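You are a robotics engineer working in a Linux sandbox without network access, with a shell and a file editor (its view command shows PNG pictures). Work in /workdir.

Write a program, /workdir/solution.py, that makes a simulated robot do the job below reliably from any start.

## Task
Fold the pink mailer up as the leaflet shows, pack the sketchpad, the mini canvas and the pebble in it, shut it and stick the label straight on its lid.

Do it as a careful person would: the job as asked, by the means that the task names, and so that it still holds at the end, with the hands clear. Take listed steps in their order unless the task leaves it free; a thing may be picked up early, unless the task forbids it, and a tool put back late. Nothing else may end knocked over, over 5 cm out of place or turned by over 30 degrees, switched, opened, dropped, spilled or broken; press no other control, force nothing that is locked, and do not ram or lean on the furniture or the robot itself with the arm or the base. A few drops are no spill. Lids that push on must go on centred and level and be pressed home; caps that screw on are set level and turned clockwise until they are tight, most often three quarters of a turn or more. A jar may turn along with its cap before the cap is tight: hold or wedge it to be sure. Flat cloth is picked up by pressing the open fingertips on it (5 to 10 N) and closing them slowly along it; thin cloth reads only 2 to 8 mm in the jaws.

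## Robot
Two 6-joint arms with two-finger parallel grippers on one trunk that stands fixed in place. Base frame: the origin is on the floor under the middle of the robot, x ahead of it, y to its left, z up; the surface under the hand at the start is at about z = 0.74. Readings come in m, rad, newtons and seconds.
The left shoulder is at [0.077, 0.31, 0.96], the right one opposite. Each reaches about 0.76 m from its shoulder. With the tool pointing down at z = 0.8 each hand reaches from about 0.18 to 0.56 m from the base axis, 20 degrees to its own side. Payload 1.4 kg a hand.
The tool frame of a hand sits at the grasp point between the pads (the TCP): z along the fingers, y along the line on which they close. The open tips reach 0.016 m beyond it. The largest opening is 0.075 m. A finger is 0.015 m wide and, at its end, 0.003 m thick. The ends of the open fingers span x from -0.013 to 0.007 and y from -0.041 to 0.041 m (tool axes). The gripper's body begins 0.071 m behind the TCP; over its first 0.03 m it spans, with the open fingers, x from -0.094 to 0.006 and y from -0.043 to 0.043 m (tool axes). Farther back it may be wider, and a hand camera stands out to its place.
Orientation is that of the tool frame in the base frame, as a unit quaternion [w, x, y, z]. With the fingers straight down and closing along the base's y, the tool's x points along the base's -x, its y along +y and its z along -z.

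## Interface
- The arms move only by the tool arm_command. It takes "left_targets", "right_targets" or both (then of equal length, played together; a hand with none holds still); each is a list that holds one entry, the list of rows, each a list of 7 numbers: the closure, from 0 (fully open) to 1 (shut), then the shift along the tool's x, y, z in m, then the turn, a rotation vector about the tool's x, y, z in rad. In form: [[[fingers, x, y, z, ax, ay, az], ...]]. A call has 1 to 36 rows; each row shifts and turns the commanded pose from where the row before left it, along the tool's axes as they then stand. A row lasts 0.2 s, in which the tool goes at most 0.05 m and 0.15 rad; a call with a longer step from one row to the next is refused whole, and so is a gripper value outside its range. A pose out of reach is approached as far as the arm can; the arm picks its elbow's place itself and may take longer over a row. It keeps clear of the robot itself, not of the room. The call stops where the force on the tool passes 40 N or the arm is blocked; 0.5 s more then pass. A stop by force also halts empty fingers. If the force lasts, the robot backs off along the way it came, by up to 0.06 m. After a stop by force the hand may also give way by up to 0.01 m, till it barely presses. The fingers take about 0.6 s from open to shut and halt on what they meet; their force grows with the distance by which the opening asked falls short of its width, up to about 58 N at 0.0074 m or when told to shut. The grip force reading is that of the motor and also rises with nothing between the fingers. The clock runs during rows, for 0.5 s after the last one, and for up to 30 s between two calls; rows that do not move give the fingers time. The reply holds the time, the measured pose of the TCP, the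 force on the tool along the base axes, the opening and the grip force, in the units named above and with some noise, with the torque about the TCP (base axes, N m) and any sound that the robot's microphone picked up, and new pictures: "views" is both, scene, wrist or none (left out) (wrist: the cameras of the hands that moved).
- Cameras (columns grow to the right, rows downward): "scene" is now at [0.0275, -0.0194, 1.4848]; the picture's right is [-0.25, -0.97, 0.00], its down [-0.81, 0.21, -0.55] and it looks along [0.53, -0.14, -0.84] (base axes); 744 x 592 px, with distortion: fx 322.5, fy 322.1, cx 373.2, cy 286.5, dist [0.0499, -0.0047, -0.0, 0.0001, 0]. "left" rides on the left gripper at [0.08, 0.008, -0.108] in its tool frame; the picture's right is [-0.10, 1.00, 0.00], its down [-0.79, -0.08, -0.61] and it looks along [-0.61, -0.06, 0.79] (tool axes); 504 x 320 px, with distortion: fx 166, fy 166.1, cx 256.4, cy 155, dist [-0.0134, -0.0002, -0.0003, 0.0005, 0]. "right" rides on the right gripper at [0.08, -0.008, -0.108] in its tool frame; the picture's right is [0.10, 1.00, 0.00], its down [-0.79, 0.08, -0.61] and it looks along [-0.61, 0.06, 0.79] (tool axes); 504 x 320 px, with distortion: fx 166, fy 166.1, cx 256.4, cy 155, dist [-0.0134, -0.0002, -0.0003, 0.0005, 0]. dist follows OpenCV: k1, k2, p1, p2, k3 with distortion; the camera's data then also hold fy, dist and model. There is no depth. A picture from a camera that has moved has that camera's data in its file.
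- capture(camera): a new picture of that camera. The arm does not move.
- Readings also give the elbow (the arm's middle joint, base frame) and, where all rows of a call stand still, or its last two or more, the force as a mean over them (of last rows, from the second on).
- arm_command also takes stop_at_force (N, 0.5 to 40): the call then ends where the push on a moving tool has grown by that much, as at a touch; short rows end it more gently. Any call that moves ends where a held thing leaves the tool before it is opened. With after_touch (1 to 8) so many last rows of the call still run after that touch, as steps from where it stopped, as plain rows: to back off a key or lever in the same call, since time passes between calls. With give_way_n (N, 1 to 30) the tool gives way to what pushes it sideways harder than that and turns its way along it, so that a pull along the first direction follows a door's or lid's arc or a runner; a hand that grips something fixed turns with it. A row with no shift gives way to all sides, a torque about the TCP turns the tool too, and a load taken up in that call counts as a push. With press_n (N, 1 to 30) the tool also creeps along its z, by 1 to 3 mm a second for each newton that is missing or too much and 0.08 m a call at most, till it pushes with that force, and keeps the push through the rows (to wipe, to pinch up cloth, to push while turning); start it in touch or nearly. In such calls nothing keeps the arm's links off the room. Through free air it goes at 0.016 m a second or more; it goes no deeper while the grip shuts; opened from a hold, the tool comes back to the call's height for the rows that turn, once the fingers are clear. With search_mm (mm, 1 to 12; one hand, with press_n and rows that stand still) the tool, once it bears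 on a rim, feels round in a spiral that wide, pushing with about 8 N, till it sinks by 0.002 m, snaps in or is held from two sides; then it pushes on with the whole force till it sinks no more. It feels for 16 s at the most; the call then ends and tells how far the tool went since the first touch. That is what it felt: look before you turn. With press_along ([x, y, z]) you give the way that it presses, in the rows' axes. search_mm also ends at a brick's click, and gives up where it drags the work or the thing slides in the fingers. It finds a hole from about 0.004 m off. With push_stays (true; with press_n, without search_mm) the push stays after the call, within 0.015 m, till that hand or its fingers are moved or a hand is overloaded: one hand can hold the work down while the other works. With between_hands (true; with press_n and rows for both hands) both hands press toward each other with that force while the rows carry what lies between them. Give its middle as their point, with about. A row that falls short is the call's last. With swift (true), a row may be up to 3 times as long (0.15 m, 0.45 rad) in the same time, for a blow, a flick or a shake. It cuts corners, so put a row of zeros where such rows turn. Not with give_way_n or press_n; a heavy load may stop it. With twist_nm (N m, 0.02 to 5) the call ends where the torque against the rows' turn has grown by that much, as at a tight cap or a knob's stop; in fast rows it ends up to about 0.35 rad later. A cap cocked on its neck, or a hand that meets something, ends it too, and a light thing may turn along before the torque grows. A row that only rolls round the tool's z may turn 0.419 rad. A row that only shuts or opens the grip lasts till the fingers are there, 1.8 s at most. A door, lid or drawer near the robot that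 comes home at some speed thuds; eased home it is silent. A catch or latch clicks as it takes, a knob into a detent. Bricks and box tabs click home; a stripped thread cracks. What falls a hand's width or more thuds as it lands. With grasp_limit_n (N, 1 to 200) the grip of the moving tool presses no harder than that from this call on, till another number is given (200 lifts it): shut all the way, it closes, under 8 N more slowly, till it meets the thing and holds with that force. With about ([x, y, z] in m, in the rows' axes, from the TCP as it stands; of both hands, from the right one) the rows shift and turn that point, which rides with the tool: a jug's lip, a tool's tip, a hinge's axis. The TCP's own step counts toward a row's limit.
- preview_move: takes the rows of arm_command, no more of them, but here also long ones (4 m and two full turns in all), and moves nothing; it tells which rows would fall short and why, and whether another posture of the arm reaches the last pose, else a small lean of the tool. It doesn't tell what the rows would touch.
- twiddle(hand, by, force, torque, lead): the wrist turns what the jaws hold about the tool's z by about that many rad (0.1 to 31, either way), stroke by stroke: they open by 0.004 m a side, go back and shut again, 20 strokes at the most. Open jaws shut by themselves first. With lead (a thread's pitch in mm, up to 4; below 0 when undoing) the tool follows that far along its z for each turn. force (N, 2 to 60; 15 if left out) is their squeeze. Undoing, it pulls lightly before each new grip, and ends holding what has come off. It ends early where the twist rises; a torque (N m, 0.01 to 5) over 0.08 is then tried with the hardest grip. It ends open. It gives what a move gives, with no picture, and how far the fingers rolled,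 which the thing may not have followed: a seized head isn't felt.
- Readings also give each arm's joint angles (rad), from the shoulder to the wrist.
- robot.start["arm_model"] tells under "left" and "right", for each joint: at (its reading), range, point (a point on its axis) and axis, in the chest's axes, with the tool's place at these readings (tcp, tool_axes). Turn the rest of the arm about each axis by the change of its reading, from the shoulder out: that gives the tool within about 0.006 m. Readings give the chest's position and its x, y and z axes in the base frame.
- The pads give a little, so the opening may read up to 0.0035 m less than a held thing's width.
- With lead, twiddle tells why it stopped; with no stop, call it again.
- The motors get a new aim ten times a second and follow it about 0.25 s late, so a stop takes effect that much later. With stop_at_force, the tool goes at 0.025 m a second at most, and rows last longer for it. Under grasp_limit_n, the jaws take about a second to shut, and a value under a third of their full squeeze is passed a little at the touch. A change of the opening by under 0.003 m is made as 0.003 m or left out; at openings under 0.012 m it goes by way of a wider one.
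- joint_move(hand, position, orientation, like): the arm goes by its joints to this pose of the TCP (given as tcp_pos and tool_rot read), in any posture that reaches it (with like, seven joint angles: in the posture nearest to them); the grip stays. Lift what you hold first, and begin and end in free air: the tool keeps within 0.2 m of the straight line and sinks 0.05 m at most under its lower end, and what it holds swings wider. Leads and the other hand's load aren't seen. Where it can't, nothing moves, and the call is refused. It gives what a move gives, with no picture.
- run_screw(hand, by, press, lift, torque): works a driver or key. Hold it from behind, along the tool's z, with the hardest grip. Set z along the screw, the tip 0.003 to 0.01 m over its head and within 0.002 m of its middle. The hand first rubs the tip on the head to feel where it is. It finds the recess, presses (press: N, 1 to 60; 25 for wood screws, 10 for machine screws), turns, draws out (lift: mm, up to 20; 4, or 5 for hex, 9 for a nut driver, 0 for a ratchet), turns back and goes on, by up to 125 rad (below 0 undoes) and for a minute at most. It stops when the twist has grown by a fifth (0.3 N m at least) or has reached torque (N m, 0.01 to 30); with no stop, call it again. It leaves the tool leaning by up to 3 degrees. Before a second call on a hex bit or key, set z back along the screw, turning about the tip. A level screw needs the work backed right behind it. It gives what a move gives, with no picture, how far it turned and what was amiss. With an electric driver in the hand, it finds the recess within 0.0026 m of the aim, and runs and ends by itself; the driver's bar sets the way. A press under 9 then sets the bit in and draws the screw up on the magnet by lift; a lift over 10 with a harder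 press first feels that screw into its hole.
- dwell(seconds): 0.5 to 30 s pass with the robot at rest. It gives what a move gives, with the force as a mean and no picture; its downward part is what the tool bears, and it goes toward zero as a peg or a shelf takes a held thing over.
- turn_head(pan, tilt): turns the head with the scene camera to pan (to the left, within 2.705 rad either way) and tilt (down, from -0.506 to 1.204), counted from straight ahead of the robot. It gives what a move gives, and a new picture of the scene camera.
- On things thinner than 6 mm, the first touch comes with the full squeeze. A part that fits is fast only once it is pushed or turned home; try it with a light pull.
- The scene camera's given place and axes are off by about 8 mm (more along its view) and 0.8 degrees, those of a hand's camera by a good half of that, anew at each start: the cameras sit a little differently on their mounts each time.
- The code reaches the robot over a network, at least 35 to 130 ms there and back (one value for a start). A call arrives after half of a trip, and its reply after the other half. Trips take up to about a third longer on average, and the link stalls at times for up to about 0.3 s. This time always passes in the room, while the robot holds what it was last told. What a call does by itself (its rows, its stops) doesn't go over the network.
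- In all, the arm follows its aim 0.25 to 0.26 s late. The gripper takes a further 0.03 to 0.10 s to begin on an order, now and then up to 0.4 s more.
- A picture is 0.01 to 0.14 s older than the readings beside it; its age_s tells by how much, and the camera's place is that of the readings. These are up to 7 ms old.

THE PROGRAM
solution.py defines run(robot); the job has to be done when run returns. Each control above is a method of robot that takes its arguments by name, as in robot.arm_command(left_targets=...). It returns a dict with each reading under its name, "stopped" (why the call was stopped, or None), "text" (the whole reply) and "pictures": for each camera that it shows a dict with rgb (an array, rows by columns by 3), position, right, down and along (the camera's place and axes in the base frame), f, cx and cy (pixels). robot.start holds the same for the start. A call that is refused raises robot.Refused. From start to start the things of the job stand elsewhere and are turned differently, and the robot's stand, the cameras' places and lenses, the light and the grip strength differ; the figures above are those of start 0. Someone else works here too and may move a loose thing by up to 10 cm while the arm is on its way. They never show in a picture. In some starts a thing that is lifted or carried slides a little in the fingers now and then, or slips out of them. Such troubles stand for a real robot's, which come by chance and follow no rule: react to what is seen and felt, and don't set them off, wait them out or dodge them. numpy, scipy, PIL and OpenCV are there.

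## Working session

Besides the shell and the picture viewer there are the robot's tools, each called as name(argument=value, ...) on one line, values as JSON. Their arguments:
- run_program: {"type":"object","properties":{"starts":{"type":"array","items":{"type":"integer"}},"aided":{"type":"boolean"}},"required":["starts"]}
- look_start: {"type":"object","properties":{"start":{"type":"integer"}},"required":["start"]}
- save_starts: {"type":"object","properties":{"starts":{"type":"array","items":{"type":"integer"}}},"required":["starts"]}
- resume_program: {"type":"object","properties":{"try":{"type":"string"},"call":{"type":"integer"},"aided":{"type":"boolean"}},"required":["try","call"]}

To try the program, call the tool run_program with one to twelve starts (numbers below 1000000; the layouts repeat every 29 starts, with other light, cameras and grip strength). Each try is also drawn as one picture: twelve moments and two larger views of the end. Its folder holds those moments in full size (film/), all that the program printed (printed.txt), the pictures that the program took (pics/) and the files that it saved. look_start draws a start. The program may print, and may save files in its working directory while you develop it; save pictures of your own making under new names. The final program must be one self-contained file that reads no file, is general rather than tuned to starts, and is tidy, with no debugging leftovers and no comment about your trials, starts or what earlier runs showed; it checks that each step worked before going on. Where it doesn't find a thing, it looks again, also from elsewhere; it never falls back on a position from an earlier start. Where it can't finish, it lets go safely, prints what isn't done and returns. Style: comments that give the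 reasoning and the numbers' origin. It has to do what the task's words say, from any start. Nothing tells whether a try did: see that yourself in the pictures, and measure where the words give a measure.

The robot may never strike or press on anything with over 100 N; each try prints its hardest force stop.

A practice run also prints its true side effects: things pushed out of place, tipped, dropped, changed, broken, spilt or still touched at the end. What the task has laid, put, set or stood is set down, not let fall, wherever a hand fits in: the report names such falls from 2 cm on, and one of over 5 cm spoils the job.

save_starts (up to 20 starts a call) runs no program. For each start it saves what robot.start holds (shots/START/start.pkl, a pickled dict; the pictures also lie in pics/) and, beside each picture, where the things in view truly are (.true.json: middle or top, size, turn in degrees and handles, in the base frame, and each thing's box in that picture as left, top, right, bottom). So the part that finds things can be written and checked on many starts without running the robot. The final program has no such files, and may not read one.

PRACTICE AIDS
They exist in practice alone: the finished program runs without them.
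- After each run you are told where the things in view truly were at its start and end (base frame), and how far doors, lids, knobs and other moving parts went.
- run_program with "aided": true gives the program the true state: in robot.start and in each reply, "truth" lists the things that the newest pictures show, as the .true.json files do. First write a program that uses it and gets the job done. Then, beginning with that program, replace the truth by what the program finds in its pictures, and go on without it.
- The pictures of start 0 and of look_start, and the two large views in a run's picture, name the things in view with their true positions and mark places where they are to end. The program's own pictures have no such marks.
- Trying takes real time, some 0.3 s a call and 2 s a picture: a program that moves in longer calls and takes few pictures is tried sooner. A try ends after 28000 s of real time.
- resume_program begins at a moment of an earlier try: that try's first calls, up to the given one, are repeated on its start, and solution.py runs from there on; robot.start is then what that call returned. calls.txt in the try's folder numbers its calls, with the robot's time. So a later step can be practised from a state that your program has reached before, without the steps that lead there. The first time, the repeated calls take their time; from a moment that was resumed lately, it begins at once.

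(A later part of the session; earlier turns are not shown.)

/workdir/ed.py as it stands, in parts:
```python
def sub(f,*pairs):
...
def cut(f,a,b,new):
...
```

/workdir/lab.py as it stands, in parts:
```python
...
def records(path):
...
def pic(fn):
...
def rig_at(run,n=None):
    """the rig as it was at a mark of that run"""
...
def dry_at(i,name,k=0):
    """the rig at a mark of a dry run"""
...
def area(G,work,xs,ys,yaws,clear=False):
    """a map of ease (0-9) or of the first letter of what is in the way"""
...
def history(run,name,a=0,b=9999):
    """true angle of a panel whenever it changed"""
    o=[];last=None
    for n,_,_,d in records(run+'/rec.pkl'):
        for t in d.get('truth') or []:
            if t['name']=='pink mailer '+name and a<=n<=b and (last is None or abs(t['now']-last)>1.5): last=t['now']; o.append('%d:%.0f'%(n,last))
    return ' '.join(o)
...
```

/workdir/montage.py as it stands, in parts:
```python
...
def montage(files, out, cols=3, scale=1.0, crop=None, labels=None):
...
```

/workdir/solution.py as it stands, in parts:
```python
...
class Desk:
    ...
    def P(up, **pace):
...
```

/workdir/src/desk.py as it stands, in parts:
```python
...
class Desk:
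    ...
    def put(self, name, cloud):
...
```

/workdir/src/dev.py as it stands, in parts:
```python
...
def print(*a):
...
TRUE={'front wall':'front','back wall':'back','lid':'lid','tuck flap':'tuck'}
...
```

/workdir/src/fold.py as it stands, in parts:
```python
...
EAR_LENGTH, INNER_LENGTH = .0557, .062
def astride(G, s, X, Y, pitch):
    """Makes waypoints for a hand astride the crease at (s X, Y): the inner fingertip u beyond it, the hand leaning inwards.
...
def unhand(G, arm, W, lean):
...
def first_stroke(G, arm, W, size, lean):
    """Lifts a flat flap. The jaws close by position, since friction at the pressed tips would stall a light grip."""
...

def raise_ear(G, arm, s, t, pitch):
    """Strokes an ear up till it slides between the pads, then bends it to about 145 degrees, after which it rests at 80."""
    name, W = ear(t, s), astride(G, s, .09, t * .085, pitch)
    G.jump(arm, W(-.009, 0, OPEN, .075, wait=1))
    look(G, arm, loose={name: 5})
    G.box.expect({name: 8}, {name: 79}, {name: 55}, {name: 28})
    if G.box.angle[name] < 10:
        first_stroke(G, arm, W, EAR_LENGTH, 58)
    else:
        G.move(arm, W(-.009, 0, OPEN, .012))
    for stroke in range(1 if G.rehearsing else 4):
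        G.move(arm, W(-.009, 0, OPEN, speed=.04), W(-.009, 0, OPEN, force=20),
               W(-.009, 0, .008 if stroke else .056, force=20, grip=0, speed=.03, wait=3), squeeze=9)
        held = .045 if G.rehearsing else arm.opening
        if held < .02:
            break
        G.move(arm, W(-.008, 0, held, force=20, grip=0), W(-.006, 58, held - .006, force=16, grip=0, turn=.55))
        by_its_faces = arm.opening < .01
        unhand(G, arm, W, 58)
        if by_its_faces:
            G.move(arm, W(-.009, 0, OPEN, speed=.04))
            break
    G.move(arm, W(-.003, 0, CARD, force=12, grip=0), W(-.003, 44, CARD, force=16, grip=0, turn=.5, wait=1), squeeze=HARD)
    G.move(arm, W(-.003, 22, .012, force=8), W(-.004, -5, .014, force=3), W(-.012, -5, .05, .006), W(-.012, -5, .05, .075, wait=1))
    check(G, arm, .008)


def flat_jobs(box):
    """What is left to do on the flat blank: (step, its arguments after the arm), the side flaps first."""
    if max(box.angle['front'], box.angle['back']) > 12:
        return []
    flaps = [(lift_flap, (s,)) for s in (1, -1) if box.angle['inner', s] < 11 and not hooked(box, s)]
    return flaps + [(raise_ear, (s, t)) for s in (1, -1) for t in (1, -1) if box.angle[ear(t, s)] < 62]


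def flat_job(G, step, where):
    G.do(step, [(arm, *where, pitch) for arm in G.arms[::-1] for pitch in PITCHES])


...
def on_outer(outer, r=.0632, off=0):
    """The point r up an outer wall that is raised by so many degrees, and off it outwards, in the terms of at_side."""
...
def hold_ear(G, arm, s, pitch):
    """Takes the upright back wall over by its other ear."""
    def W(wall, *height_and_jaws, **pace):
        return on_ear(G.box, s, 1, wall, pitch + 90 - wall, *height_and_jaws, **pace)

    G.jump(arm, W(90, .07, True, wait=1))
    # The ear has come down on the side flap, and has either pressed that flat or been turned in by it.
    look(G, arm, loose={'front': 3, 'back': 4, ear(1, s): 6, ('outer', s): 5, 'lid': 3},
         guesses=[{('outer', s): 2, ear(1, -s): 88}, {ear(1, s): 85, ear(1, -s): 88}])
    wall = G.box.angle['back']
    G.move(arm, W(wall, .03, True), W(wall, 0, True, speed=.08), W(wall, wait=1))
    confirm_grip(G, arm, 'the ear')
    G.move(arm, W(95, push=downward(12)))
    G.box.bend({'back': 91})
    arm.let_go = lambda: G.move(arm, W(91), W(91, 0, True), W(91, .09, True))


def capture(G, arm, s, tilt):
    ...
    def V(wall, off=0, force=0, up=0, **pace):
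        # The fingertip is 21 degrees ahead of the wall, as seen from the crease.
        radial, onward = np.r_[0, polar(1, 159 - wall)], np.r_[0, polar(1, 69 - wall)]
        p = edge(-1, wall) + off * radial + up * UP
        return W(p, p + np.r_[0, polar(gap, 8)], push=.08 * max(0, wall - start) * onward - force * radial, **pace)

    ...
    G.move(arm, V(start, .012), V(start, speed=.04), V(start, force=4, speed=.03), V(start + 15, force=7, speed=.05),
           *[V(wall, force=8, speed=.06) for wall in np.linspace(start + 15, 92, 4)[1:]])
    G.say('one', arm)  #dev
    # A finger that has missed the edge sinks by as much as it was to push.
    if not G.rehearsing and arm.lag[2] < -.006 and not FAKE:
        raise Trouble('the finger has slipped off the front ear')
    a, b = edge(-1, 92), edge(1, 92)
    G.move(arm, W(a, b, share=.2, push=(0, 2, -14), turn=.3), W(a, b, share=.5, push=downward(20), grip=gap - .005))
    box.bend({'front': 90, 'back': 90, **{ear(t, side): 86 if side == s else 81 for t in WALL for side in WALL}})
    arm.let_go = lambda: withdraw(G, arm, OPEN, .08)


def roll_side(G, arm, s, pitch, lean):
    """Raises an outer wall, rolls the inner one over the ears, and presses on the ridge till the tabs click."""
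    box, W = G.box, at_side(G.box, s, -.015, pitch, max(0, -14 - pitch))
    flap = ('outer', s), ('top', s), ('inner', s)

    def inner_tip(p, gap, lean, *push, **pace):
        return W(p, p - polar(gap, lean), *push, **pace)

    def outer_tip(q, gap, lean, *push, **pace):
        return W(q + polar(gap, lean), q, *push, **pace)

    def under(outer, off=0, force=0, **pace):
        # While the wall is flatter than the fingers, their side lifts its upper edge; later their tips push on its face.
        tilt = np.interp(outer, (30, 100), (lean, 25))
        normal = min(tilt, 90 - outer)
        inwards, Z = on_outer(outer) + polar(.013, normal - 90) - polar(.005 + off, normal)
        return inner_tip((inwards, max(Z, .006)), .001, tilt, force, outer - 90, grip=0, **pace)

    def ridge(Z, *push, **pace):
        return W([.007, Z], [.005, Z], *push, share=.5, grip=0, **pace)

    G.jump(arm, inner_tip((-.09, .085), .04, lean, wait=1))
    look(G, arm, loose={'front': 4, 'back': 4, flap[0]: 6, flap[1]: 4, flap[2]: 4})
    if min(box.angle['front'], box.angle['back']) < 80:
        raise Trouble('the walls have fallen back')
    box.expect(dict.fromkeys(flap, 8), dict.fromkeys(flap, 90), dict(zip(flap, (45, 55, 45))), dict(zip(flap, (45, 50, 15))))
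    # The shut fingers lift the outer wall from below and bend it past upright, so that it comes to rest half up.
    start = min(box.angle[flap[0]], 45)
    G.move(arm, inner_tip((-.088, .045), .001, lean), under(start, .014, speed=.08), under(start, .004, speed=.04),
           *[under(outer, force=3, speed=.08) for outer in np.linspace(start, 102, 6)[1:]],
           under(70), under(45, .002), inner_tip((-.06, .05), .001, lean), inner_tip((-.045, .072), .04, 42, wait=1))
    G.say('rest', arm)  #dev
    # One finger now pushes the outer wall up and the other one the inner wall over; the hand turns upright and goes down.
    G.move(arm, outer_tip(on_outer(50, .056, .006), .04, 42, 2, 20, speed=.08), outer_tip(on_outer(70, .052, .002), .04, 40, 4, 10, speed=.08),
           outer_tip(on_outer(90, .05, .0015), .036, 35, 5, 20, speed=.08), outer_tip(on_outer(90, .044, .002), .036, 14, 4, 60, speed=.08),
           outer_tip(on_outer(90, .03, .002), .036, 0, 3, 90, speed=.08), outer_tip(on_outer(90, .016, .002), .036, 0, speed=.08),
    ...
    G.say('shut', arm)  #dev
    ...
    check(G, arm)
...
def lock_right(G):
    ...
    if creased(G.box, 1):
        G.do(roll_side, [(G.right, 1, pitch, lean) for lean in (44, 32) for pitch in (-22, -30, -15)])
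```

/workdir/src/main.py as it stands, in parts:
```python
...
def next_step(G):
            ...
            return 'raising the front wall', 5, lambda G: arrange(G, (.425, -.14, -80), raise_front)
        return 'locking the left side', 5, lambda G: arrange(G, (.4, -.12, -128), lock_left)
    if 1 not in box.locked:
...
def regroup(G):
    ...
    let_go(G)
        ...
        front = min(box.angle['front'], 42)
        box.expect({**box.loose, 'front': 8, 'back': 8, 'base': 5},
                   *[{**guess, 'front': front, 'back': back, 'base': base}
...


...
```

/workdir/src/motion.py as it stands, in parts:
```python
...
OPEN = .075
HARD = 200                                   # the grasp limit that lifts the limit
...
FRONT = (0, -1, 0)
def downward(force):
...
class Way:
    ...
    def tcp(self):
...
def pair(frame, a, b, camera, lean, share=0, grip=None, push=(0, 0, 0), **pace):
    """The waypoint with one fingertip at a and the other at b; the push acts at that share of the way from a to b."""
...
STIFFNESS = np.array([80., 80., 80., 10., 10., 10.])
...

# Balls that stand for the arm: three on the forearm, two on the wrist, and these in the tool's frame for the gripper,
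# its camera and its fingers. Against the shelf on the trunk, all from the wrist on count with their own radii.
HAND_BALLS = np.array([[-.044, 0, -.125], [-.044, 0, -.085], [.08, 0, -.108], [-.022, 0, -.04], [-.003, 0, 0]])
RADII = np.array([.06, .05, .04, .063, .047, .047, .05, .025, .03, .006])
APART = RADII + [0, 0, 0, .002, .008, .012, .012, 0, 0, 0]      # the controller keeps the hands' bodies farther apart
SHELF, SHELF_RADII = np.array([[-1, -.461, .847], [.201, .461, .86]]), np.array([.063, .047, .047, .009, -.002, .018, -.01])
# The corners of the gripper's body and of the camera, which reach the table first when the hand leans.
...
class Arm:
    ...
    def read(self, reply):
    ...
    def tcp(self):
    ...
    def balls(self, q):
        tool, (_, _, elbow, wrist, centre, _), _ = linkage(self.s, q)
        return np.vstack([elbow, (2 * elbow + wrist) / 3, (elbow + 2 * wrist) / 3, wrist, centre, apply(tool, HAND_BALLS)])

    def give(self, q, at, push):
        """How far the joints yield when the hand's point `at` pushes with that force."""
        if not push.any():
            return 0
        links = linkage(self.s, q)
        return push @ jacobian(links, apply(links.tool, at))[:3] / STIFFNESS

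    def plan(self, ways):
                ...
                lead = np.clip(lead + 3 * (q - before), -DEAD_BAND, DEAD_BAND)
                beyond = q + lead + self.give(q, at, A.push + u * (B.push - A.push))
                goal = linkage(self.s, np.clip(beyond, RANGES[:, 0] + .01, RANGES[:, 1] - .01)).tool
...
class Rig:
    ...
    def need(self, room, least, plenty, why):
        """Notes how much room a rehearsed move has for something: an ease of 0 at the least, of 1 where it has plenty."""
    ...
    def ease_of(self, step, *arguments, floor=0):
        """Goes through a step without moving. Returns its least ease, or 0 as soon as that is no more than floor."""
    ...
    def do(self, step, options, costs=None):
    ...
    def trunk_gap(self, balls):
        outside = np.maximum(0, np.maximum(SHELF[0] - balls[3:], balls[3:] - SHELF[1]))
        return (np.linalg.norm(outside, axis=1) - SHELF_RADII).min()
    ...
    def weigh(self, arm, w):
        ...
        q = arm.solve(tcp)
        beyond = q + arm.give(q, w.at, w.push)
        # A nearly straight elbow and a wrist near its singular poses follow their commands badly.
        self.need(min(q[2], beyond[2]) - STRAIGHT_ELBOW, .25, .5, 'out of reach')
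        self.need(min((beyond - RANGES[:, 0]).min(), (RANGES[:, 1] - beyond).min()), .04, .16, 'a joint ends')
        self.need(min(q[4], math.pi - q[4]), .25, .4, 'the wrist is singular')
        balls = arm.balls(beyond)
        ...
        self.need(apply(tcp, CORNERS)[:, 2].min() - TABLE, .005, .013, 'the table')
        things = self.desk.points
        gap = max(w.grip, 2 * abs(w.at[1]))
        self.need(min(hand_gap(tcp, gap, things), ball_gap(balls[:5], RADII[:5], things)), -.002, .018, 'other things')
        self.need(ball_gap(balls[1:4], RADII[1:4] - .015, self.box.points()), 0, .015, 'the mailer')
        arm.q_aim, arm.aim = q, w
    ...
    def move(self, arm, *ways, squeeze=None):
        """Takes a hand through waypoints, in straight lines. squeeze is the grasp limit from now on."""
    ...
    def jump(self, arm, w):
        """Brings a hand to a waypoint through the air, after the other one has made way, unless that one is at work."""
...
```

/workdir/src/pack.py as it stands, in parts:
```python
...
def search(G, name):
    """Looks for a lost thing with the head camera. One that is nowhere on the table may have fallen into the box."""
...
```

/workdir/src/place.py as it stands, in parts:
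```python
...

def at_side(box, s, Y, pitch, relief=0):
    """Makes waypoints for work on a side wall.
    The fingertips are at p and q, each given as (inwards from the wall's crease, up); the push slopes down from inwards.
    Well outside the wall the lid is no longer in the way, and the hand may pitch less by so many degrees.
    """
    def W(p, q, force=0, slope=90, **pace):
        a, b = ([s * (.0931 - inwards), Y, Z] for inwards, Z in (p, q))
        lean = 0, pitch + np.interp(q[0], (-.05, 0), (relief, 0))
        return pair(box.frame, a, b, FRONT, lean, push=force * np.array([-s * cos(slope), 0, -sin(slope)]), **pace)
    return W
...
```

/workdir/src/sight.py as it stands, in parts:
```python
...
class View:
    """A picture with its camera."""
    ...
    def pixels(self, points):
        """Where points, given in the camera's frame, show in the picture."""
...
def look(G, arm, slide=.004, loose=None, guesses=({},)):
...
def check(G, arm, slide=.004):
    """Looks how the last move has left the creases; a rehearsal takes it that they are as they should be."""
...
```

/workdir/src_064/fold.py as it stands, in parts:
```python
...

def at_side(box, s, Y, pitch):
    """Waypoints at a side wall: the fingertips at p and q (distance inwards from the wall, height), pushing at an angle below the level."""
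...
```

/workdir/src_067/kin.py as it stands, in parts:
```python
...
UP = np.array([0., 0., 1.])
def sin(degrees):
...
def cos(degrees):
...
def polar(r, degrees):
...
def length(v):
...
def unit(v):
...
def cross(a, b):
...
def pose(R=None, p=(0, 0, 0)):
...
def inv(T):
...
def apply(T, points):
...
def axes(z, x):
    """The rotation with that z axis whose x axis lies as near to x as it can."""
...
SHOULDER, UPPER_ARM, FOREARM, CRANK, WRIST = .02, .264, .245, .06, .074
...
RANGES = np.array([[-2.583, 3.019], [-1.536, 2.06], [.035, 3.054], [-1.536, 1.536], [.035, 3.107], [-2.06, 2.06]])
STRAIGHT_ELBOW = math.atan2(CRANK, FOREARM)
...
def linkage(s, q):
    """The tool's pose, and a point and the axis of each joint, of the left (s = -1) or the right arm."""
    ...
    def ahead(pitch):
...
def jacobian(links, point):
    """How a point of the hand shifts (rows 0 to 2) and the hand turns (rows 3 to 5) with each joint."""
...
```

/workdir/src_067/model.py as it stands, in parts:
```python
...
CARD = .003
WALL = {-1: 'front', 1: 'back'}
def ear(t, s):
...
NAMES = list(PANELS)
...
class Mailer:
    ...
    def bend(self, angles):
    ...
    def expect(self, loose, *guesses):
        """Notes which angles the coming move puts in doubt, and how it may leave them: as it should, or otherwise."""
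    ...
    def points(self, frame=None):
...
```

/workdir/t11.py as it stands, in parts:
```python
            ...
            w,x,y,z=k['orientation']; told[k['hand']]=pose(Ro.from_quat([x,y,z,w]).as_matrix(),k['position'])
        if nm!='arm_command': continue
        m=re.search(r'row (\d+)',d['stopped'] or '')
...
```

```bash
cd /workdir && cp -r src src_068 && cat ed.py && cat > e.py <<'E'
from ed import *
sub('motion','''SHELF, SHELF_RADII = np.array([[-1, -.461, .847], [.201, .461, .86]])''','''SHELF, SHELF_RADII = np.array([[-1, -.461, 0], [.201, .461, .86]])''',
'''        """How far the joints yield when the hand's point `at` pushes with that force."""
        if not push.any():
            return 0
        links = linkage(self.s, q)
        return push @ jacobian(links, apply(links.tool, at))[:3] / STIFFNESS
''','''        """How far the joints yield when the hand's point `at` pushes with that force, and which share of it they can make.

        The controller takes the arm for blocked when its command is some 0.135 m or 0.35 rad ahead.
        """
        if not push.any():
            return 0, 1
        links = linkage(self.s, q)
        J = jacobian(links, apply(links.tool, at))
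        change = push @ J[:3] / STIFFNESS
        share = 1 / max(1, length(J[:3] @ change) / .105, length(J[3:] @ change) / .28)
        return share * change, share
''',
'''self.give(q, at, A.push + u * (B.push - A.push))''','''self.give(q, at, A.push + u * (B.push - A.push))[0]''',
'''        beyond = q + arm.give(q, w.at, w.push)
        # A nearly straight elbow and a wrist near its singular poses follow their commands badly.
        self.need(min(q[2], beyond[2]) - STRAIGHT_ELBOW, .25, .5, 'out of reach')
        self.need(min((beyond - RANGES[:, 0]).min(), (RANGES[:, 1] - beyond).min()), .04, .16, 'a joint ends')
''','''        change, share = arm.give(q, w.at, w.push)
        beyond = q + change
        self.need(share, .6, .9, 'the push is too weak')
        # A nearly straight elbow and a wrist near its singular poses follow their commands badly.
        self.need((UPPER_ARM + FOREARM) * (1 - math.cos((min(q[2], beyond[2]) - STRAIGHT_ELBOW) / 2)), .003, .025, 'out of reach')
        self.need(min((np.minimum(q, beyond) - RANGES[:, 0]).min(), (RANGES[:, 1] - np.maximum(q, beyond)).min()), .04, .16, 'a joint ends')
''')
cut('fold','def raise_ear(','def flat_jobs(','''def raise_ear(G, arm, s, t, pitch):
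    """Strokes an ear up till it slides between the pads, and then presses it down on its wall.

    Only that leaves it upright. An ear that leans out would come down on the side flap and press its set out.
    """
    name, W = ear(t, s), astride(G, s, .09, t * .085, pitch)

    def over(angle, force, share):
        # The inner fingertip stays on the wall beyond the ear's end, while the outer one pushes the ear 40 mm up.
        u, Z = polar(.04, angle) + polar(.002, angle - 90) + (.059, -CARD / 2)
        return W(-.059, math.degrees(math.atan2(Z, u)), math.hypot(u, Z), force=force, share=share, speed=.08, turn=.45)

    G.jump(arm, W(-.009, 0, OPEN, .075, wait=1))
    look(G, arm, loose={name: 5})
    start = G.box.angle[name]
    G.box.expect({name: 8}, {name: 88}, {name: 70}, {name: 45}, {name: 25})
    if start < 10:
        first_stroke(G, arm, W, EAR_LENGTH, 58)
    elif start < 62:
        G.move(arm, W(-.009, 0, OPEN, .012))
    for stroke in range(0 if start >= 62 else 1 if G.rehearsing else 4):
        G.move(arm, W(-.009, 0, OPEN, speed=.04), W(-.009, 0, OPEN, force=20),
               W(-.009, 0, .008 if stroke else .056, force=20, grip=0, speed=.03, wait=3), squeeze=9)
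        held = .045 if G.rehearsing else arm.opening
        G.move(arm, W(-.009, 0, held, force=20, grip=0), W(-.006 if held > .02 else -.01, 58, max(CARD, held - .006), force=16, grip=0, turn=.55))
        by_its_faces = arm.opening < .01
        unhand(G, arm, W, 58)
        if by_its_faces:
            break
    G.move(arm, W(-.045, 0, OPEN, .012), W(-.059, 8, OPEN, .008), W(-.059, 8, OPEN, speed=.04), W(-.059, 14, OPEN, force=12),
           *[over(angle, 14 + 5 * u, .5 * u) for u, angle in zip(np.linspace(0, 1, 6), np.linspace(92, 170, 6))], squeeze=HARD)
    G.say('flat', arm)  #dev
    G.move(arm, over(150, 12, .2), over(120, 10, 0), W(-.059, 22, OPEN, force=6), W(-.059, 12, OPEN), W(-.048, 0, OPEN, .02),
           W(-.045, 0, OPEN, .075, wait=1))
    check(G, arm, .008)


''')
sub('fold',"if box.angle[ear(t, s)] < 62]","if box.angle[ear(t, s)] < 79]",
'''        normal = min(tilt, 90 - outer)
        inwards, Z = on_outer(outer) + polar(.013, normal - 90) - polar(.005 + off, normal)
''','''        normal, reach = min(tilt, 90 - outer), np.interp(outer, (40, 80), (.024, .014))
        inwards, Z = on_outer(outer) + polar(reach, normal - 90) - polar(np.interp(outer, (40, 60), (.008, .004)) + off, normal)
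''')
E
python3 e.py && ./mk.py && cat > t12.py <<'E'
from lab import *
G=dry_at(7,'locking the left')
for t in WALL:
    for s in WALL: G.box.angle[ear(t,s)]=88
left,right=G.arms
def A(G):
    G.do(hold_base, [(left, -.015, -.025, (-12, pitch)) for pitch in (-27, -33)])
    G.do(raise_wall, [(right, 1, 1, first, -42, True) for first in (25, 20, 15)])
    G.do(hold_ear, [(left, -1, pitch) for pitch in (-33, -38, -43)])
def B(G):
    G.box.bend({'back':91})
    G.do(hold_ear, [(left, -1, pitch) for pitch in (-33, -38, -43)])
    G.do(capture, [(right, 1, tilt) for tilt in (0, 6, 12)])
    G.do(roll_side, [(left, -1, pitch, lean) for lean in (44, 32) for pitch in (-18, -25, -32, -38)])
for w in A,B: area(G,w,[.32,.34,.36,.38,.40,.42,.44],np.arange(0,-.31,-.03),range(-70,-150,-10),True)
E
python3 t12.py
```

```text
def sub(f,*pairs):
    f='/workdir/src/%s.py'%f; s=open(f).read()
    for a,b in zip(pairs[::2],pairs[1::2]):
        assert a in s,(f,a); s=s.replace(a,b)
    open(f,'w').write(s)
def cut(f,a,b,new):
    f='/workdir/src/%s.py'%f; s=open(f).read(); i=s.index(a); j=s.index(b,i) if b else len(s)
    open(f,'w').write(s[:i]+new+s[j:])
built 2505
yaw x=0.32      x=0.34      x=0.36      x=0.38      x=0.40      x=0.42      x=0.44      y 0.0 -0.3
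 -70 ttttttttrrr ttttttttrrr ttttttttrrr tttttttrrrr trrrrrrrrrr rrrrrrrrrrr rrrrrrrrrrr
 -80 tttttttttrr tttttttttrr ttttttttrrr ttttttttrrr ttrrrrrrrrr rrrrrrrrrrr rrrrrrrrrrr
 -90 ttttttttttr tttttttttrr tttttttttrr tttttttttrr rrrrrjrrrrr rrrrrrrrrrr rrrrrrrrrrr
-100 ttttttttttr ttttttttttr ttttttttttr tttttt012rr rrrrjjjjjrr rrrrjrrjjrr rrrrrrrrrrr
-110 ttttttttttt ttttttttttr ttttttttttr 1123332222r 366666544rr rrj1221jjrr rrrrrrrrjrr
-120 ttttttttttt ttttttttttt ttttttttttr 444433210tr 6777776630r 667775663rr 24666663jrr
-130 ttttttttttt ttttttttttt ttttttttttr 444444321rr 444677772rr 446677733rr 44677774rrr
-140 ttttttttttt ttttttttttr a00tttttttr 034444641rr 14444464rrr 1444466rrrr 2444462rrrr
yaw x=0.32      x=0.34      x=0.36      x=0.38      x=0.40      x=0.42      x=0.44      y 0.0 -0.3
 -70 tttttttttrr tttttttttrr tttttttttrr ttttttttrrr 3333333trrr 6666667rrrr 9689886rrrr
 -80 ttttttttttr ttttttttttr ttttttttttr 0t555553ttr 55556662trr 66678884rrr 88888870rrr
 -90 ttttttttttt ttttttttttt ttttttt3ttt 55555554ttr 666666681rr 88888885rrr 66666673rrr
-100 ttttttttttt ttttttttttt 555555551tt 666666663rr 666666663rr 66666664rrr 66666652rrr
-110 ttttttttttt 555555554tt 6666666641r 666666652rr 666666641rr 66666642rrr 66666630rrr
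-120 ttttttttttt 2666666631r 666666663rr 666666630rr 666666530rr 6444640rrrr 3321rrrrrrr
-130 ttttttttttt 52222532rrr 646663rrrrr 6542rrrrrrr rrrrrrrrrrr rrrrrrrrrrr rrrrrrrrrrr
-140 ttttttttttt 00rrrrrrrrr rrrrrrrrrrr rrrrrrrrrrr rrrrrrrrrrr rrrrrrrrrrr rrrrrrrrrrr
```

```bash
cd /workdir && cat > t12.py <<'E'
from lab import *
G=dry_at(7,'locking the left')
for t in WALL:
    for s in WALL: G.box.angle[ear(t,s)]=88
left,right=G.arms
def A(G):
    G.do(hold_base, [(left, -.015, -.025, (-12, pitch)) for pitch in (-27, -33)])
    G.do(raise_wall, [(right, 1, 1, first, last, True) for first,last in ((25,-42),(25,-34),(18,-42),(32,-28))])
    G.do(hold_ear, [(left, -1, pitch) for pitch in (-33, -38, -43,-27)])
for w in A,: area(G,w,[.32,.34,.36,.38,.40,.42,.44],np.arange(0,-.31,-.03),range(-90,-160,-10),True)
E
time python3 t12.py
```

```text
yaw x=0.32      x=0.34      x=0.36      x=0.38      x=0.40      x=0.42      x=0.44      y 0.0 -0.3
 -90 ttttttttttr tttttttttrr tttttttttrr tttttttttrr rrrrrrrrrrr rrrrrrrrrrr rrrrrrrrrrr
-100 ttttttttttr ttttttttttr ttttttttttr tttttt00jrr rrrrrrrrrrr rrrrrrrrrrr rrrrrrrrrrr
-110 ttttttttttt ttttttttttr ttttttttttr 1123443322r rj355541jrr rrrrrrrrrrr rrrrrrrrrrr
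-120 ttttttttttt ttttttttttt 0012110jjjr 444433332rr 444445553rr 555555441rr rr010jrrrrr
-130 ttttttttttt ttttttttttt 3322110tttr 444444333rr 444444442rr 44444443rrr 44444552rrr
-140 ttttttttttt ttttttttttr 335443221rr 334444441rr 34444444rrr 3444444rrrr 3444442rrrr
-150 jtttttttttr jtttttttttr 05533443rrr 45333343rrr 5533344rrrr 5533440rrrr 553342rrrrr
real	0m15.718s
user	0m15.668s
sys	0m0.140s
```

```bash
cd /workdir && cat > e.py <<'E'
from ed import *
sub('motion',"self.need(share, .6, .9,","self.need(share, .55, .75,")
sub('fold',"def roll_side(G, arm, s, pitch, lean):","def roll_side(G, arm, s, pitch, lean, relief=1):","max(0, -14 - pitch))","relief * max(0, -14 - pitch))",
"inner_tip((-.09, .085), .04, lean, wait=1)","inner_tip((-.08, .085), .04, lean - 6, wait=1)","inner_tip((-.088, .045), .001, lean)","inner_tip((-.078, .045), .001, lean)",
"inner_tip((-.045, .072), .04, 42, wait=1)","inner_tip((-.045, .072), .04, lean - 2, wait=1)",
"outer_tip(on_outer(50, .056, .006), .04, 42, 2, 20, speed=.08), outer_tip(on_outer(70, .052, .002), .04, 40, 4, 10, speed=.08)",
"outer_tip(on_outer(50, .056, .006), .04, lean - 2, 2, 20, speed=.08), outer_tip(on_outer(70, .052, .002), .04, 38, 4, 10, speed=.08)")
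E
python3 e.py; cat > t12.py <<'E'
from lab import *
G=dry_at(7,'locking the left')
for t in WALL:
    for s in WALL: G.box.angle[ear(t,s)]=88
G.box.angle['outer',-1]=26
left,right=G.arms
for leans,pitches,rel in (((44,),(-18,-25,-32,-38),1),((44,),(-25,-32,-38),0),((34,),(-25,-32,-38),0)):
  def B(G):
    G.box.bend({'back':91})
    G.do(capture, [(right, 1, tilt) for tilt in (0, 6, 12)])
    G.do(roll_side, [(left, -1, pitch, lean,rel) for lean in leans for pitch in pitches])
  area(G,B,[.34,.36,.38,.40,.42,.44],np.arange(0,-.31,-.03),range(-110,-160,-10),True)
E
time python3 t12.py
```

```text
yaw x=0.34      x=0.36      x=0.38      x=0.40      x=0.42      x=0.44      y 0.0 -0.3
-110 000t00000tt 0122223331r 333333333rr 333333333rr 33333333rrr 33333333rrr
-120 2223333333r 333333333rr 333333333rr 333333330rr 3333331rrrr 1110rrrrrrr
-130 33333332rrr 333333rrrrr 3320rrrrrrr rrrrrrrrrrr rrrrrrrrrrr rrrrrrrrrrr
-140 rrrrrrrrrrr rrrrrrrrrrr rrrrrrrrrrr rrrrrrrrrrr rrrrrrrrrrr rrrrrrrrrrr
-150 rrrrrrrrrrr rrrrrrrrrrr rrrrrrrrrrr rrrrrrrrrrr rrrrrrrrrrr rrrrrrrrrrr
yaw x=0.34      x=0.36      x=0.38      x=0.40      x=0.42      x=0.44      y 0.0 -0.3
-110 000T00000TT 0122222222T 2222222222T 222222222TT 222222222TT 22222222TTT
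-120 2222222222T 2222222222T 2222222221T 222222222TT 222222222TT 22222222TTT
-130 2222222222T 2222222222T 222222222TT 222222222TT 22222222TTT 2222222TTTr
-140 2222222221T 22222222TTr 2222221TTrr 2221TTTTrrr TTTTTTrrrrr rrrrrrrrrrr
-150 1121TTTrrrr TTTTTrrrrrr rrrrrrrrrrr rrrrrrrrrrr rrrrrrrrrrr rrrrrrrrrrr
yaw x=0.34      x=0.36      x=0.38      x=0.40      x=0.42      x=0.44      y 0.0 -0.3
-110 000t00000tt 01222234444 44444444441 4444444444r 4444444443r 444444433rr
-120 22234444443 44444444332 44444443331 4444433222r 4444332221r 443322221rr
-130 44444432221 44444322221 4444332221r 4443322220r 444322221rr 443222210rr
-140 44444322220 4444322220r 4444322210r 44432221rrr 4443321rrrr 44331rrrrrr
-150 34444322rrr 3444431rrrr 34441rrrrrr 00rrrrrrrrr rrrrrrrrrrr rrrrrrrrrrr
real	0m39.428s
user	0m39.505s
sys	0m0.068s
```

```bash
cd /workdir && cat > t13.py <<'E'
from lab import *
G=dry_at(7,'locking the left')
for t in WALL:
    for s in WALL: G.box.angle[ear(t,s)]=88
G.box.angle['outer',-1]=26
left,right=G.arms
G.desk.clouds={}; G.desk.put('x',[(2,2,2)])
G.box.bend({'back':91}); G.box.place=np.array([.39,-.15,-130.])
for tilt in (0,6,12,18):
  print('cap',tilt,G.ease_of(capture,right,1,tilt),G.why)
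def B(G,tilt,*a):
    G.do(capture, [(right, 1, tilt)]); roll_side(G,left,-1,*a)
for tilt in (6,12):
 for lean in (44,38,32):
  for rel in (0,.5): print(tilt,lean,rel,*['%d:%.2f %s |'%(p,G.ease_of(B,tilt,p,lean,rel),G.why[:13]) for p in (-18,-25,-32,-38)])
E
python3 t13.py
```

```text
cap 0 1 the trunk
cap 6 1 the trunk
cap 12 1 the trunk
cap 18 1 the trunk
6 44 0 -18:0.00 out of reach | -25:0.70 the other arm | -32:0.72 the push is t | -38:0.00 the table |
6 44 0.5 -18:0.00 out of reach | -25:0.19 out of reach | -32:0.72 the push is t | -38:0.32 the push is t |
6 38 0 -18:0.11 out of reach | -25:0.70 the other arm | -32:0.72 the push is t | -38:0.32 the push is t |
6 38 0.5 -18:0.00 out of reach | -25:0.42 out of reach | -32:0.72 the push is t | -38:0.32 the push is t |
6 32 0 -18:0.33 out of reach | -25:0.70 the other arm | -32:0.72 the push is t | -38:0.32 the push is t |
6 32 0.5 -18:0.00 out of reach | -25:0.64 out of reach | -32:0.72 the push is t | -38:0.32 the push is t |
12 44 0 -18:0.00 out of reach | -25:1.00 out of reach | -32:0.72 the push is t | -38:0.00 the table |
12 44 0.5 -18:0.00 out of reach | -25:0.19 out of reach | -32:0.72 the push is t | -38:0.32 the push is t |
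12 38 0 -18:0.11 out of reach | -25:1.00 out of reach | -32:0.72 the push is t | -38:0.32 the push is t |
12 38 0.5 -18:0.00 out of reach | -25:0.42 out of reach | -32:0.72 the push is t | -38:0.32 the push is t |
12 32 0 -18:0.33 out of reach | -25:1.00 out of reach | -32:0.72 the push is t | -38:0.32 the push is t |
12 32 0.5 -18:0.00 out of reach | -25:0.64 out of reach | -32:0.72 the push is t | -38:0.32 the push is t |
```

```bash
cd /workdir && cat > t13.py <<'E'
from lab import *
for run in sorted(glob.glob('runs/068_*'))+['runs/067_start13','runs/067_start7']:
    rec=records(run+'/rec.pkl'); tr={}; seen=0
    for n,nm,k,d in rec:
        for t in d.get('truth') or []: tr[t['name']]=t
        m=re.search(r'the (left|right) (\w+) leant on something, up to (\d+)',d['text'])
        if nm=='arm_command' and (m or (n in (167,169,173,175) and run[-1] in '57')) and seen<5:
            seen+=1
            side=m[1] if m else 'right'
            G=rig_at(run,n+12); a=G.right if side=='right' else G.left; a.read(d)
            G.box.place=np.array([*tr['pink mailer']['centre'][:2],tr['pink mailer']['yaw']]); G.box.bend({TRUE[k[12:]]:t['now'] for k,t in tr.items() if k[12:] in TRUE}); G.box.angle['base']=0
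            if G.box.angle['back']<80: G.box.angle['back']=91
            b=a.balls(a.q+a.offsets); P=G.box.points(); D=cdist(b,P); i=(D.min(1)-RADII)[:7].argmin()
            print(run[5:],n,m and m[0][4:].replace('leant on something, up to ',''),np.round(D.min(1)[:7]*1000),i,np.round(apply(inv(G.box.frame),P[D[i].argmin()])*1000),np.round(apply(inv(G.box.frame),b[i])*1000))
E
python3 t13.py
```

```text
068_start13 200 right forearm 12 [347. 264. 181. 100.  46.  44.  45.] 6 [ 62.  55. 154.] [ 60.  12. 166.]
068_start13 201 right forearm 12 [363. 279. 196. 115.  69.  63.  58.] 6 [ 62.  70. 153.] [ 60.  13. 165.]
068_start13 237 right forearm 12 [343. 260. 177.  96.  40.  36.  36.] 6 [ 60.  54. 179.] [ 61.  20. 166.]
068_start13 238 right forearm 12 [323. 240. 159.  84.  15.  11.  17.] 5 [ 66.  34. 195.] [ 68.  25. 202.]
068_start13 239 right forearm 11 [322. 240. 159.  84.  15.  11.  17.] 5 [ 66.  34. 195.] [ 68.  25. 202.]
068_start16 283 right forearm 11 [339. 256. 174.  94.  43.  41.  39.] 6 [ 44.  55. 154.] [ 43.  17. 163.]
068_start16 284 right forearm 11 [325. 242. 161.  84.  20.  22.  26.] 4 [ 57.  35. 236.] [ 56.  15. 241.]
068_start16 285 right forearm 10 [324. 241. 160.  83.  19.  21.  25.] 4 [ 57.  34. 236.] [ 56.  15. 240.]
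068_start16 287 right forearm 9 [324. 241. 160.  83.  19.  21.  25.] 4 [ 57.  34. 236.] [ 56.  15. 240.]
068_start16 288 right forearm 9 [365. 290. 222. 168.  96.  58.  29.] 6 [ 57.  34. 236.] [ 60.   7. 246.]
068_start5 169 None [364. 286. 211. 147. 121.  92.  66.] 6 [100.  54. 139.] [ 97. -12. 139.]
068_start5 173 None [334. 254. 178. 111.  76.  73.  69.] 6 [ 62.  55. 154.] [ 58. -14. 163.]
068_start5 175 None [314. 234. 156.  90.  53.  55.  57.] 4 [ 57.  54. 237.] [ 53.   1. 237.]
068_start5 181 left forearm 4 [380. 297. 214. 132.  95.  79.  65.] 6 [-119.   56.  139.] [-114.   -9.  142.]
068_start5 183 left forearm 6 [390. 311. 231. 156. 104.  87.  72.] 6 [-109.   56.  163.] [-115.  -13.  184.]
068_start7 167 None [367. 285. 204. 126.  82.  76.  73.] 6 [ 66.  55. 179.] [ 68. -17. 169.]
068_start7 169 right forearm 11 [348. 265. 183. 104.  56.  56.  58.] 6 [ 62.  55. 154.] [ 65.  -2. 164.]
068_start7 170 right forearm 10 [348. 266. 184. 105.  57.  56.  58.] 6 [ 62.  55. 154.] [ 65.  -2. 165.]
068_start7 173 None [348. 266. 184. 107.  64.  63.  64.] 6 [ 62.  60. 154.] [ 69.  -3. 163.]
068_start7 175 None [340. 258. 178. 105.  64.  65.  66.] 6 [ 62.  60. 154.] [ 65.  -6. 162.]
067_start7 167 None [427. 397. 382. 387. 342. 313. 287.] 6 [137.  56. 154.] [365.  41. 328.]
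067_start7 169 None [419. 391. 379. 386. 342. 312. 287.] 6 [137.  56. 154.] [365.  54. 328.]
067_start7 173 None [171. 116. 109. 155. 126. 108.  91.] 6 [ 82.  58. 120.] [ 87. 148. 124.]
```

```bash
cd /workdir && cat > t13.py <<'E'
from lab import *
for run in sorted(glob.glob('runs/0[456][0-9]_*')):
    if not os.path.exists(run+'/rec.pkl'): continue
    rec=records(run+'/rec.pkl'); seen=0; last=-9
    for r in rec:
        n,d=r[0],r[-1]
        m=re.search(r'the (left|right) ([\w ]+) leant on ([\w ]+), up to (\d+)',d['text'])
        if m and n-last>4 and m[1]+'_joint angles' in d: print(run[5:],n,*m.groups(),np.round(np.delete(d[m[1]+'_joint angles'],2),2),np.round(d[m[1]+'_force']),np.round(d[m[1]+'_moment'],1)); last=n
d=[r for r in records('runs/068_start5/rec.pkl') if r[0]==175][0][3]; print(np.delete(d['right_joint angles'],2))
E
python3 t13.py | cut -c1-150 | tail -32
```

```text
Traceback (most recent call last):
  File "/workdir/t13.py", line 8, in <module>
    if m and n-last>4 and m[1]+'_joint angles' in d: print(run[5:],n,*m.groups(),np.round(np.delete(d[m[1]+'_joint angles'],2),2),np.round(d[m[1]+'_force']),np.round(d[m[1]+'_moment'],1)); last=n
             ~^~~~~
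TypeError: unsupported operand type(s) for -: 'str' and 'int'
```

```bash
cd /workdir && sed -i "s/n,d=r\[0\],r\[-1\]/n,d=rec.index(r) if isinstance(r[0],str) and 'leant' in r[-1]['text'] else r[0],r[-1]/" t13.py && python3 t13.py | cut -c1-150 | tail -32
```

```text
049_start7 46 right forearm something 24 [0.17 0.63 1.86 0.51 1.91 0.18] [0. 1. 4.] [0.2 0.7 0.8]
057_start7 3 left forearm something 7 [0.88 0.56 1.96 0.08 1.91 0.53] [0. 0. 8.] [0.2 0.3 0.1]
068_start13 200 right forearm something 12 [ 0.06  0.29  2.18  0.54  1.42 -0.89] [-3. -1.  7.] [ 0.  -0.4 -0.1]
068_start13 237 right forearm something 12 [-0.07  0.31  2.15  0.59  1.39 -1.2 ] [-5.  0.  5.] [-0.2 -0.6 -0.1]
068_start13 242 right forearm something 11 [-0.13  0.15  2.    0.99  1.38 -1.26] [0. 0. 0.] [-0. -0.  0.]
068_start13 309 right forearm something 13 [-0.02  0.39  2.03  0.66  1.45 -1.29] [-3. -0.  5.] [-0.  -0.3 -0.1]
068_start16 283 right forearm something 11 [ 0.    0.34  2.12  0.58  1.44 -1.07] [-4. -1.  5.] [-0.1 -0.5 -0.1]
068_start16 288 right forearm something 9 [-0.02  0.17  1.96  1.    1.47 -1.11] [ 0. -1. -1.] [ 0. -0. -0.]
068_start16 323 right forearm something 11 [ 0.14  0.43  1.99  0.61  1.44 -0.97] [-4.  0.  3.] [-0.  -0.5 -0.1]
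068_start5 181 left forearm something 4 [0.67 0.98 1.16 0.72 1.61 0.18] [-4. -5.  6.] [ 1.4 -0.9  0.5]
068_start5 186 right forearm something 5 [ 0.44  0.64  1.83  0.7   1.48 -0.65] [-0. -1. -0.] [-0. -0. -0.]
068_start7 169 right forearm something 11 [ 0.41  0.37  2.07  0.55  1.46 -0.62] [-3. -3. 10.] [ 0.  -0.2 -0. ]
[ 0.44  0.56  1.81  0.81  1.55 -0.65]
```

```bash
cd /workdir && ls runs/068_start7/film runs/068_start13/film | tr '\n' ' '; python3 -c "
from montage import montage
r='runs/068_start7/pics/'
montage([r+'209_left.png',r+'215_left.png'],'m1.png',cols=2,scale=2.4,crop=(0,0,300,320))
"
```

```text
runs/068_start13/film: 00_0s.png 01_30s.png 02_56s.png 03_95s.png 04_136s.png 05_191s.png 06_241s.png 07_339s.png 08_465s.png 09_607s.png 10_649s.png 11_735s.png  runs/068_start7/film: 00_0s.png 01_33s.png 02_61s.png 03_101s.png 04_151s.png 05_190s.png 06_274s.png 07_340s.png 08_460s.png 09_588s.png 10_658s.png 11_716s.png 
```

View /workdir/m1.png

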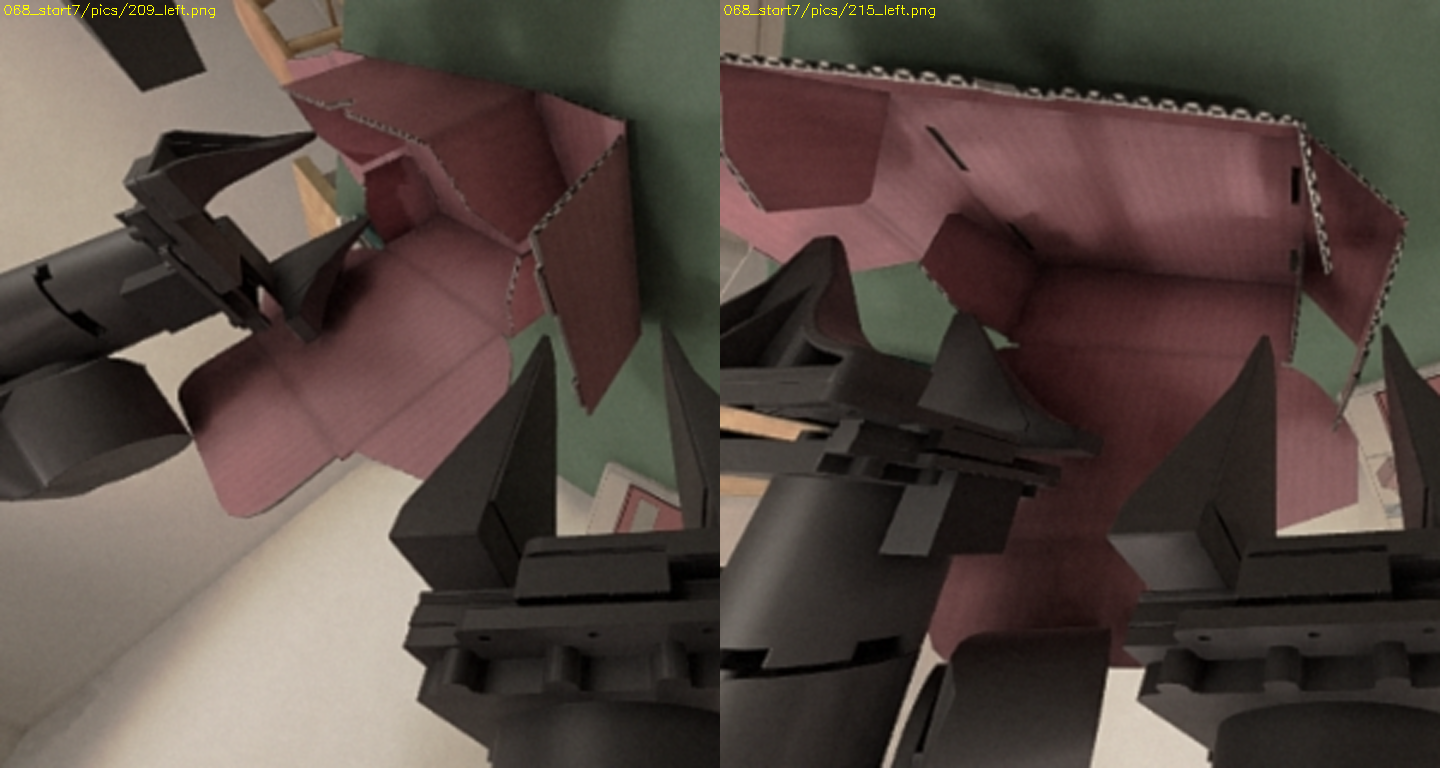

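```bash
cd /workdir && cat > t13.py <<'E'
from lab import *
run='runs/068_start7'; G=rig_at(run,178); rec={r[0]:r[3] for r in records(run+'/rec.pkl')}
ims=[]
for n,f in ((172,'209_left'),(178,'215_left')):
    for a in G.arms: a.read(rec[n-1])
    v=View(pic(run+'/pics/%s.png'%f)); L=G.left; cam=L.tcp@pose(p=np.median(L.mount_errors,axis=0))@L.mount
    lk=linkage(1,G.right.q+G.right.offsets); c=lk.points[4]; nrm=lk.axes[4]; u=unit(cross(nrm,UP)); w=cross(nrm,u)
    im=cv2.resize(v.rgb[...,::-1].astype(np.uint8),None,fx=2.4,fy=2.4,interpolation=cv2.INTER_CUBIC)
    for d,col in ((-.03,(0,255,0)),(-.07,(0,255,255))):
        P=[c+d*nrm+.031*(cos(a)*u+sin(a)*w) for a in range(0,360,15)]
        cv2.polylines(im,[np.round((v.pixels(apply(inv(cam),P))+.5)*2.4).astype(np.int32)],True,col,1)
    for b in G.right.balls(G.right.q+G.right.offsets): cv2.circle(im,tuple(np.round((v.pixels(apply(inv(cam),b))+.5)*2.4).astype(int).tolist()),3,(255,0,0),-1)
    ims.append(im[250:,:600])
montage(ims,'m1.png',cols=2)
E
python3 t13.py
```

```text
(no output)
```

View /workdir/m1.png

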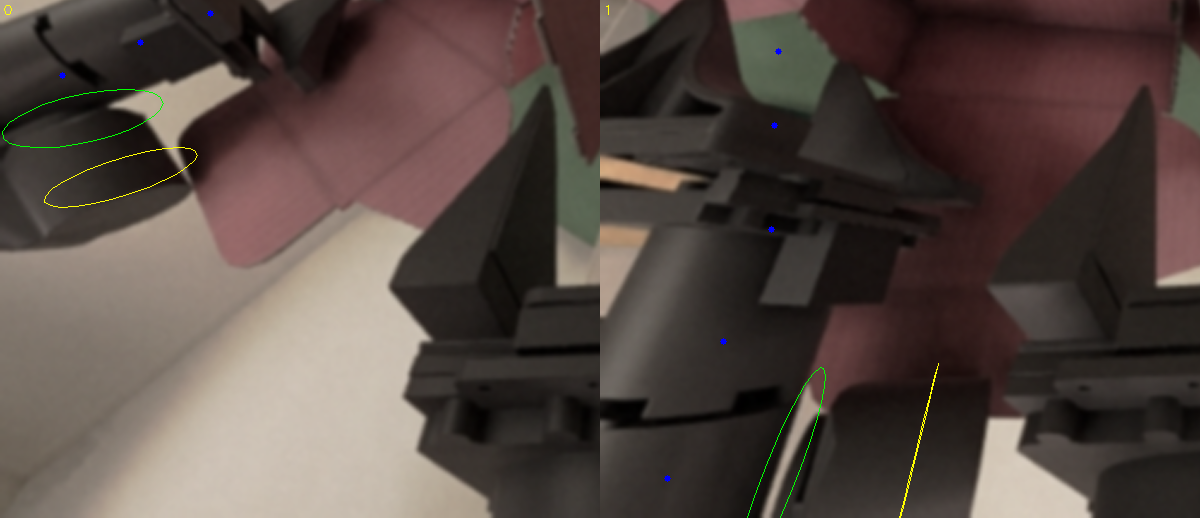

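```bash
cd /workdir && grep -n "RADII\|balls\b" src/*.py | grep -v "^src/motion" ; cat > e.py <<'E'
from ed import *
sub('motion','''# Balls that stand for the arm: three on the forearm, two on the wrist, and these in the tool's frame for the gripper,
# its camera and its fingers. Against the shelf on the trunk, all from the wrist on count with their own radii.''',
'''# Balls that stand for the arm: three on the forearm, one on a motor that juts from the wrist, two on the wrist, and these
# in the tool's frame for the gripper, its camera and its fingers. Against the trunk's shelf they have radii of their own.''',
"RADII = np.array([.06, .05, .04, .063,","RADII = np.array([.06, .05, .04, .034, .063,",
"APART = RADII + [0, 0, 0, .002,","APART = RADII + [0, 0, 0, 0, .002,",
"SHELF[0] - balls[3:], balls[3:] - SHELF[1]","SHELF[0] - balls[4:], balls[4:] - SHELF[1]",
'''        tool, (_, _, elbow, wrist, centre, _), _ = linkage(self.s, q)
        return np.vstack([elbow, (2 * elbow + wrist) / 3, (elbow + 2 * wrist) / 3, wrist, centre, apply(tool, HAND_BALLS)])''',
'''        tool, (_, _, elbow, wrist, centre, _), hinges = linkage(self.s, q)
        return np.vstack([elbow, (2 * elbow + wrist) / 3, (elbow + 2 * wrist) / 3, centre - .058 * self.s * hinges[4], wrist, centre,
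                          apply(tool, HAND_BALLS)])''',
"balls[:5], RADII[:5]","balls[:6], RADII[:6]",
'''        things = self.desk.points
''','''        things, balls = self.desk.points, arm.balls(q + arm.offsets)
''',
"balls[1:4], RADII[1:4] - .015","balls[1:5], RADII[1:5] - .015",
"length(J[:3] @ change) / .105, length(J[3:] @ change) / .28","length(J[:3] @ change) / .115, length(J[3:] @ change) / .31")
sub('place','''def at_side(box, s, Y, pitch, relief=0):''','''def at_side(box, s, Y, pitch):''',
'''    Well outside the wall the lid is no longer in the way, and the hand may pitch less by so many degrees.
''','','''        lean = 0, pitch + np.interp(q[0], (-.05, 0), (relief, 0))
        return pair(box.frame, a, b, FRONT, lean, push''','''        return pair(box.frame, a, b, FRONT, (0, pitch), push''')
sub('fold',", lean, relief=1):",", lean):","at_side(G.box, s, -.015, pitch, relief * max(0, -14 - pitch))","at_side(G.box, s, -.015, pitch)",
"for first in (25, 20, 15)]","for first, last in ((25, -42), (25, -34), (18, -42), (32, -28))]","first, -42, True","first, last, True",
"for pitch in (-33, -38, -43)]","for pitch in (-33, -38, -43, -27)]","for tilt in (0, 6, 12)]","for tilt in (2, 6)]",
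"for lean in (44, 32) for pitch in (-18, -25, -32, -38)]","for lean in (44, 36) for pitch in (-25, -19, -31)]",
"[(G.right, 1, pitch, lean) for lean in (44, 32)","[(G.right, 1, pitch, lean) for lean in (44, 36)",
"polar(gap, 8)","polar(gap, 6)",
"G.move(arm, W(95, push=downward(12)))\n    G.box.bend({'back': 91})","G.move(arm, W(93, push=downward(12)))\n    G.box.bend({'back': 89})",
"**{ear(t, side): 86 if side == s else 81 for t in WALL for side in WALL}","",
"box.bend({'front': 90, 'back': 90, })","box.bend({'front': 90, 'back': 90})",
'''    # The ear has come down on the side flap, and has either pressed that flat or been turned in by it.
    look(G, arm, loose={'front': 3, 'back': 4, ear(1, s): 6, ('outer', s): 5, 'lid': 3},
         guesses=[{('outer', s): 2, ear(1, -s): 88}, {ear(1, s): 85, ear(1, -s): 88}])''',
'''    # An ear that leans out may have pressed the side flap down.
    look(G, arm, loose={'front': 3, 'back': 4, ear(1, s): 5, ('outer', s): 5, 'lid': 3}, guesses=[{}, {('outer', s): 5}])''')
sub('main','''        box.expect({**box.loose, 'front': 8, 'back': 8, 'base': 5},''','''        box.expect({**dict.fromkeys(NAMES[5:], 5), **box.loose, 'front': 8, 'back': 8, 'base': 5},''',
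"(.4, -.12, -128), lock_left","(.4, -.12, -130), lock_left")
E
python3 e.py; ./mk.py; cat > t12.py <<'E'
from lab import *
G=dry_at(7,'locking the left')
for t in WALL:
    for s in WALL: G.box.angle[ear(t,s)]=88
G.box.angle['outer',-1]=26
area(G,lock_left,[.34,.36,.38,.40,.42,.44],np.arange(.03,-.28,-.03),range(-110,-160,-7),True)
E
time python3 t12.py
```

```text
built 2503
yaw x=0.34      x=0.36      x=0.38      x=0.40      x=0.42      x=0.44      y 0.03 -0.27
-110 ttttttttttt ttttttttttt 011220mmmmm rrj210mmmjr rrrrrrrrrrr rrrrrrrrrrr
-117 ttttttttttt tttttttjjjt a133321mmmm a135520mmmr r035520mmrr rrrrrrrrrrr
-124 ttttttttttt aaa12100tjj aaa023320mr aaa0244200r aaa02451mrr aaa02541mrr
-131 ttttttttttt aaaaa010ttt aaaaaa1320r aaaaaa1430r aaaaaa142rr aaaaaa31rrr
-138 ttttttttttt aaaaaaaa10r aaaaaaa13rr aaaaaaa0rrr aaaaaaarrrr aaaaaarrrrr
-145 ttttttttttt jaaaaaaaarr aaaaaaaarrr aaaaaaarrrr aaaaaaaarrr aaaaaaarrrr
-152 jjjtttttttt jjjjaaaaarr jjjaaaaaarr jjaaaaaarrr jaaaaaarrrr aaaaaarrrrr
-159 jjjjjjaaarr jjjjjjaarrr jjjjjaaarrr jjjjaaarrrr jjjjaaarrrr jjjaaarrrrr
real	0m38.759s
user	0m38.887s
sys	0m0.032s
```

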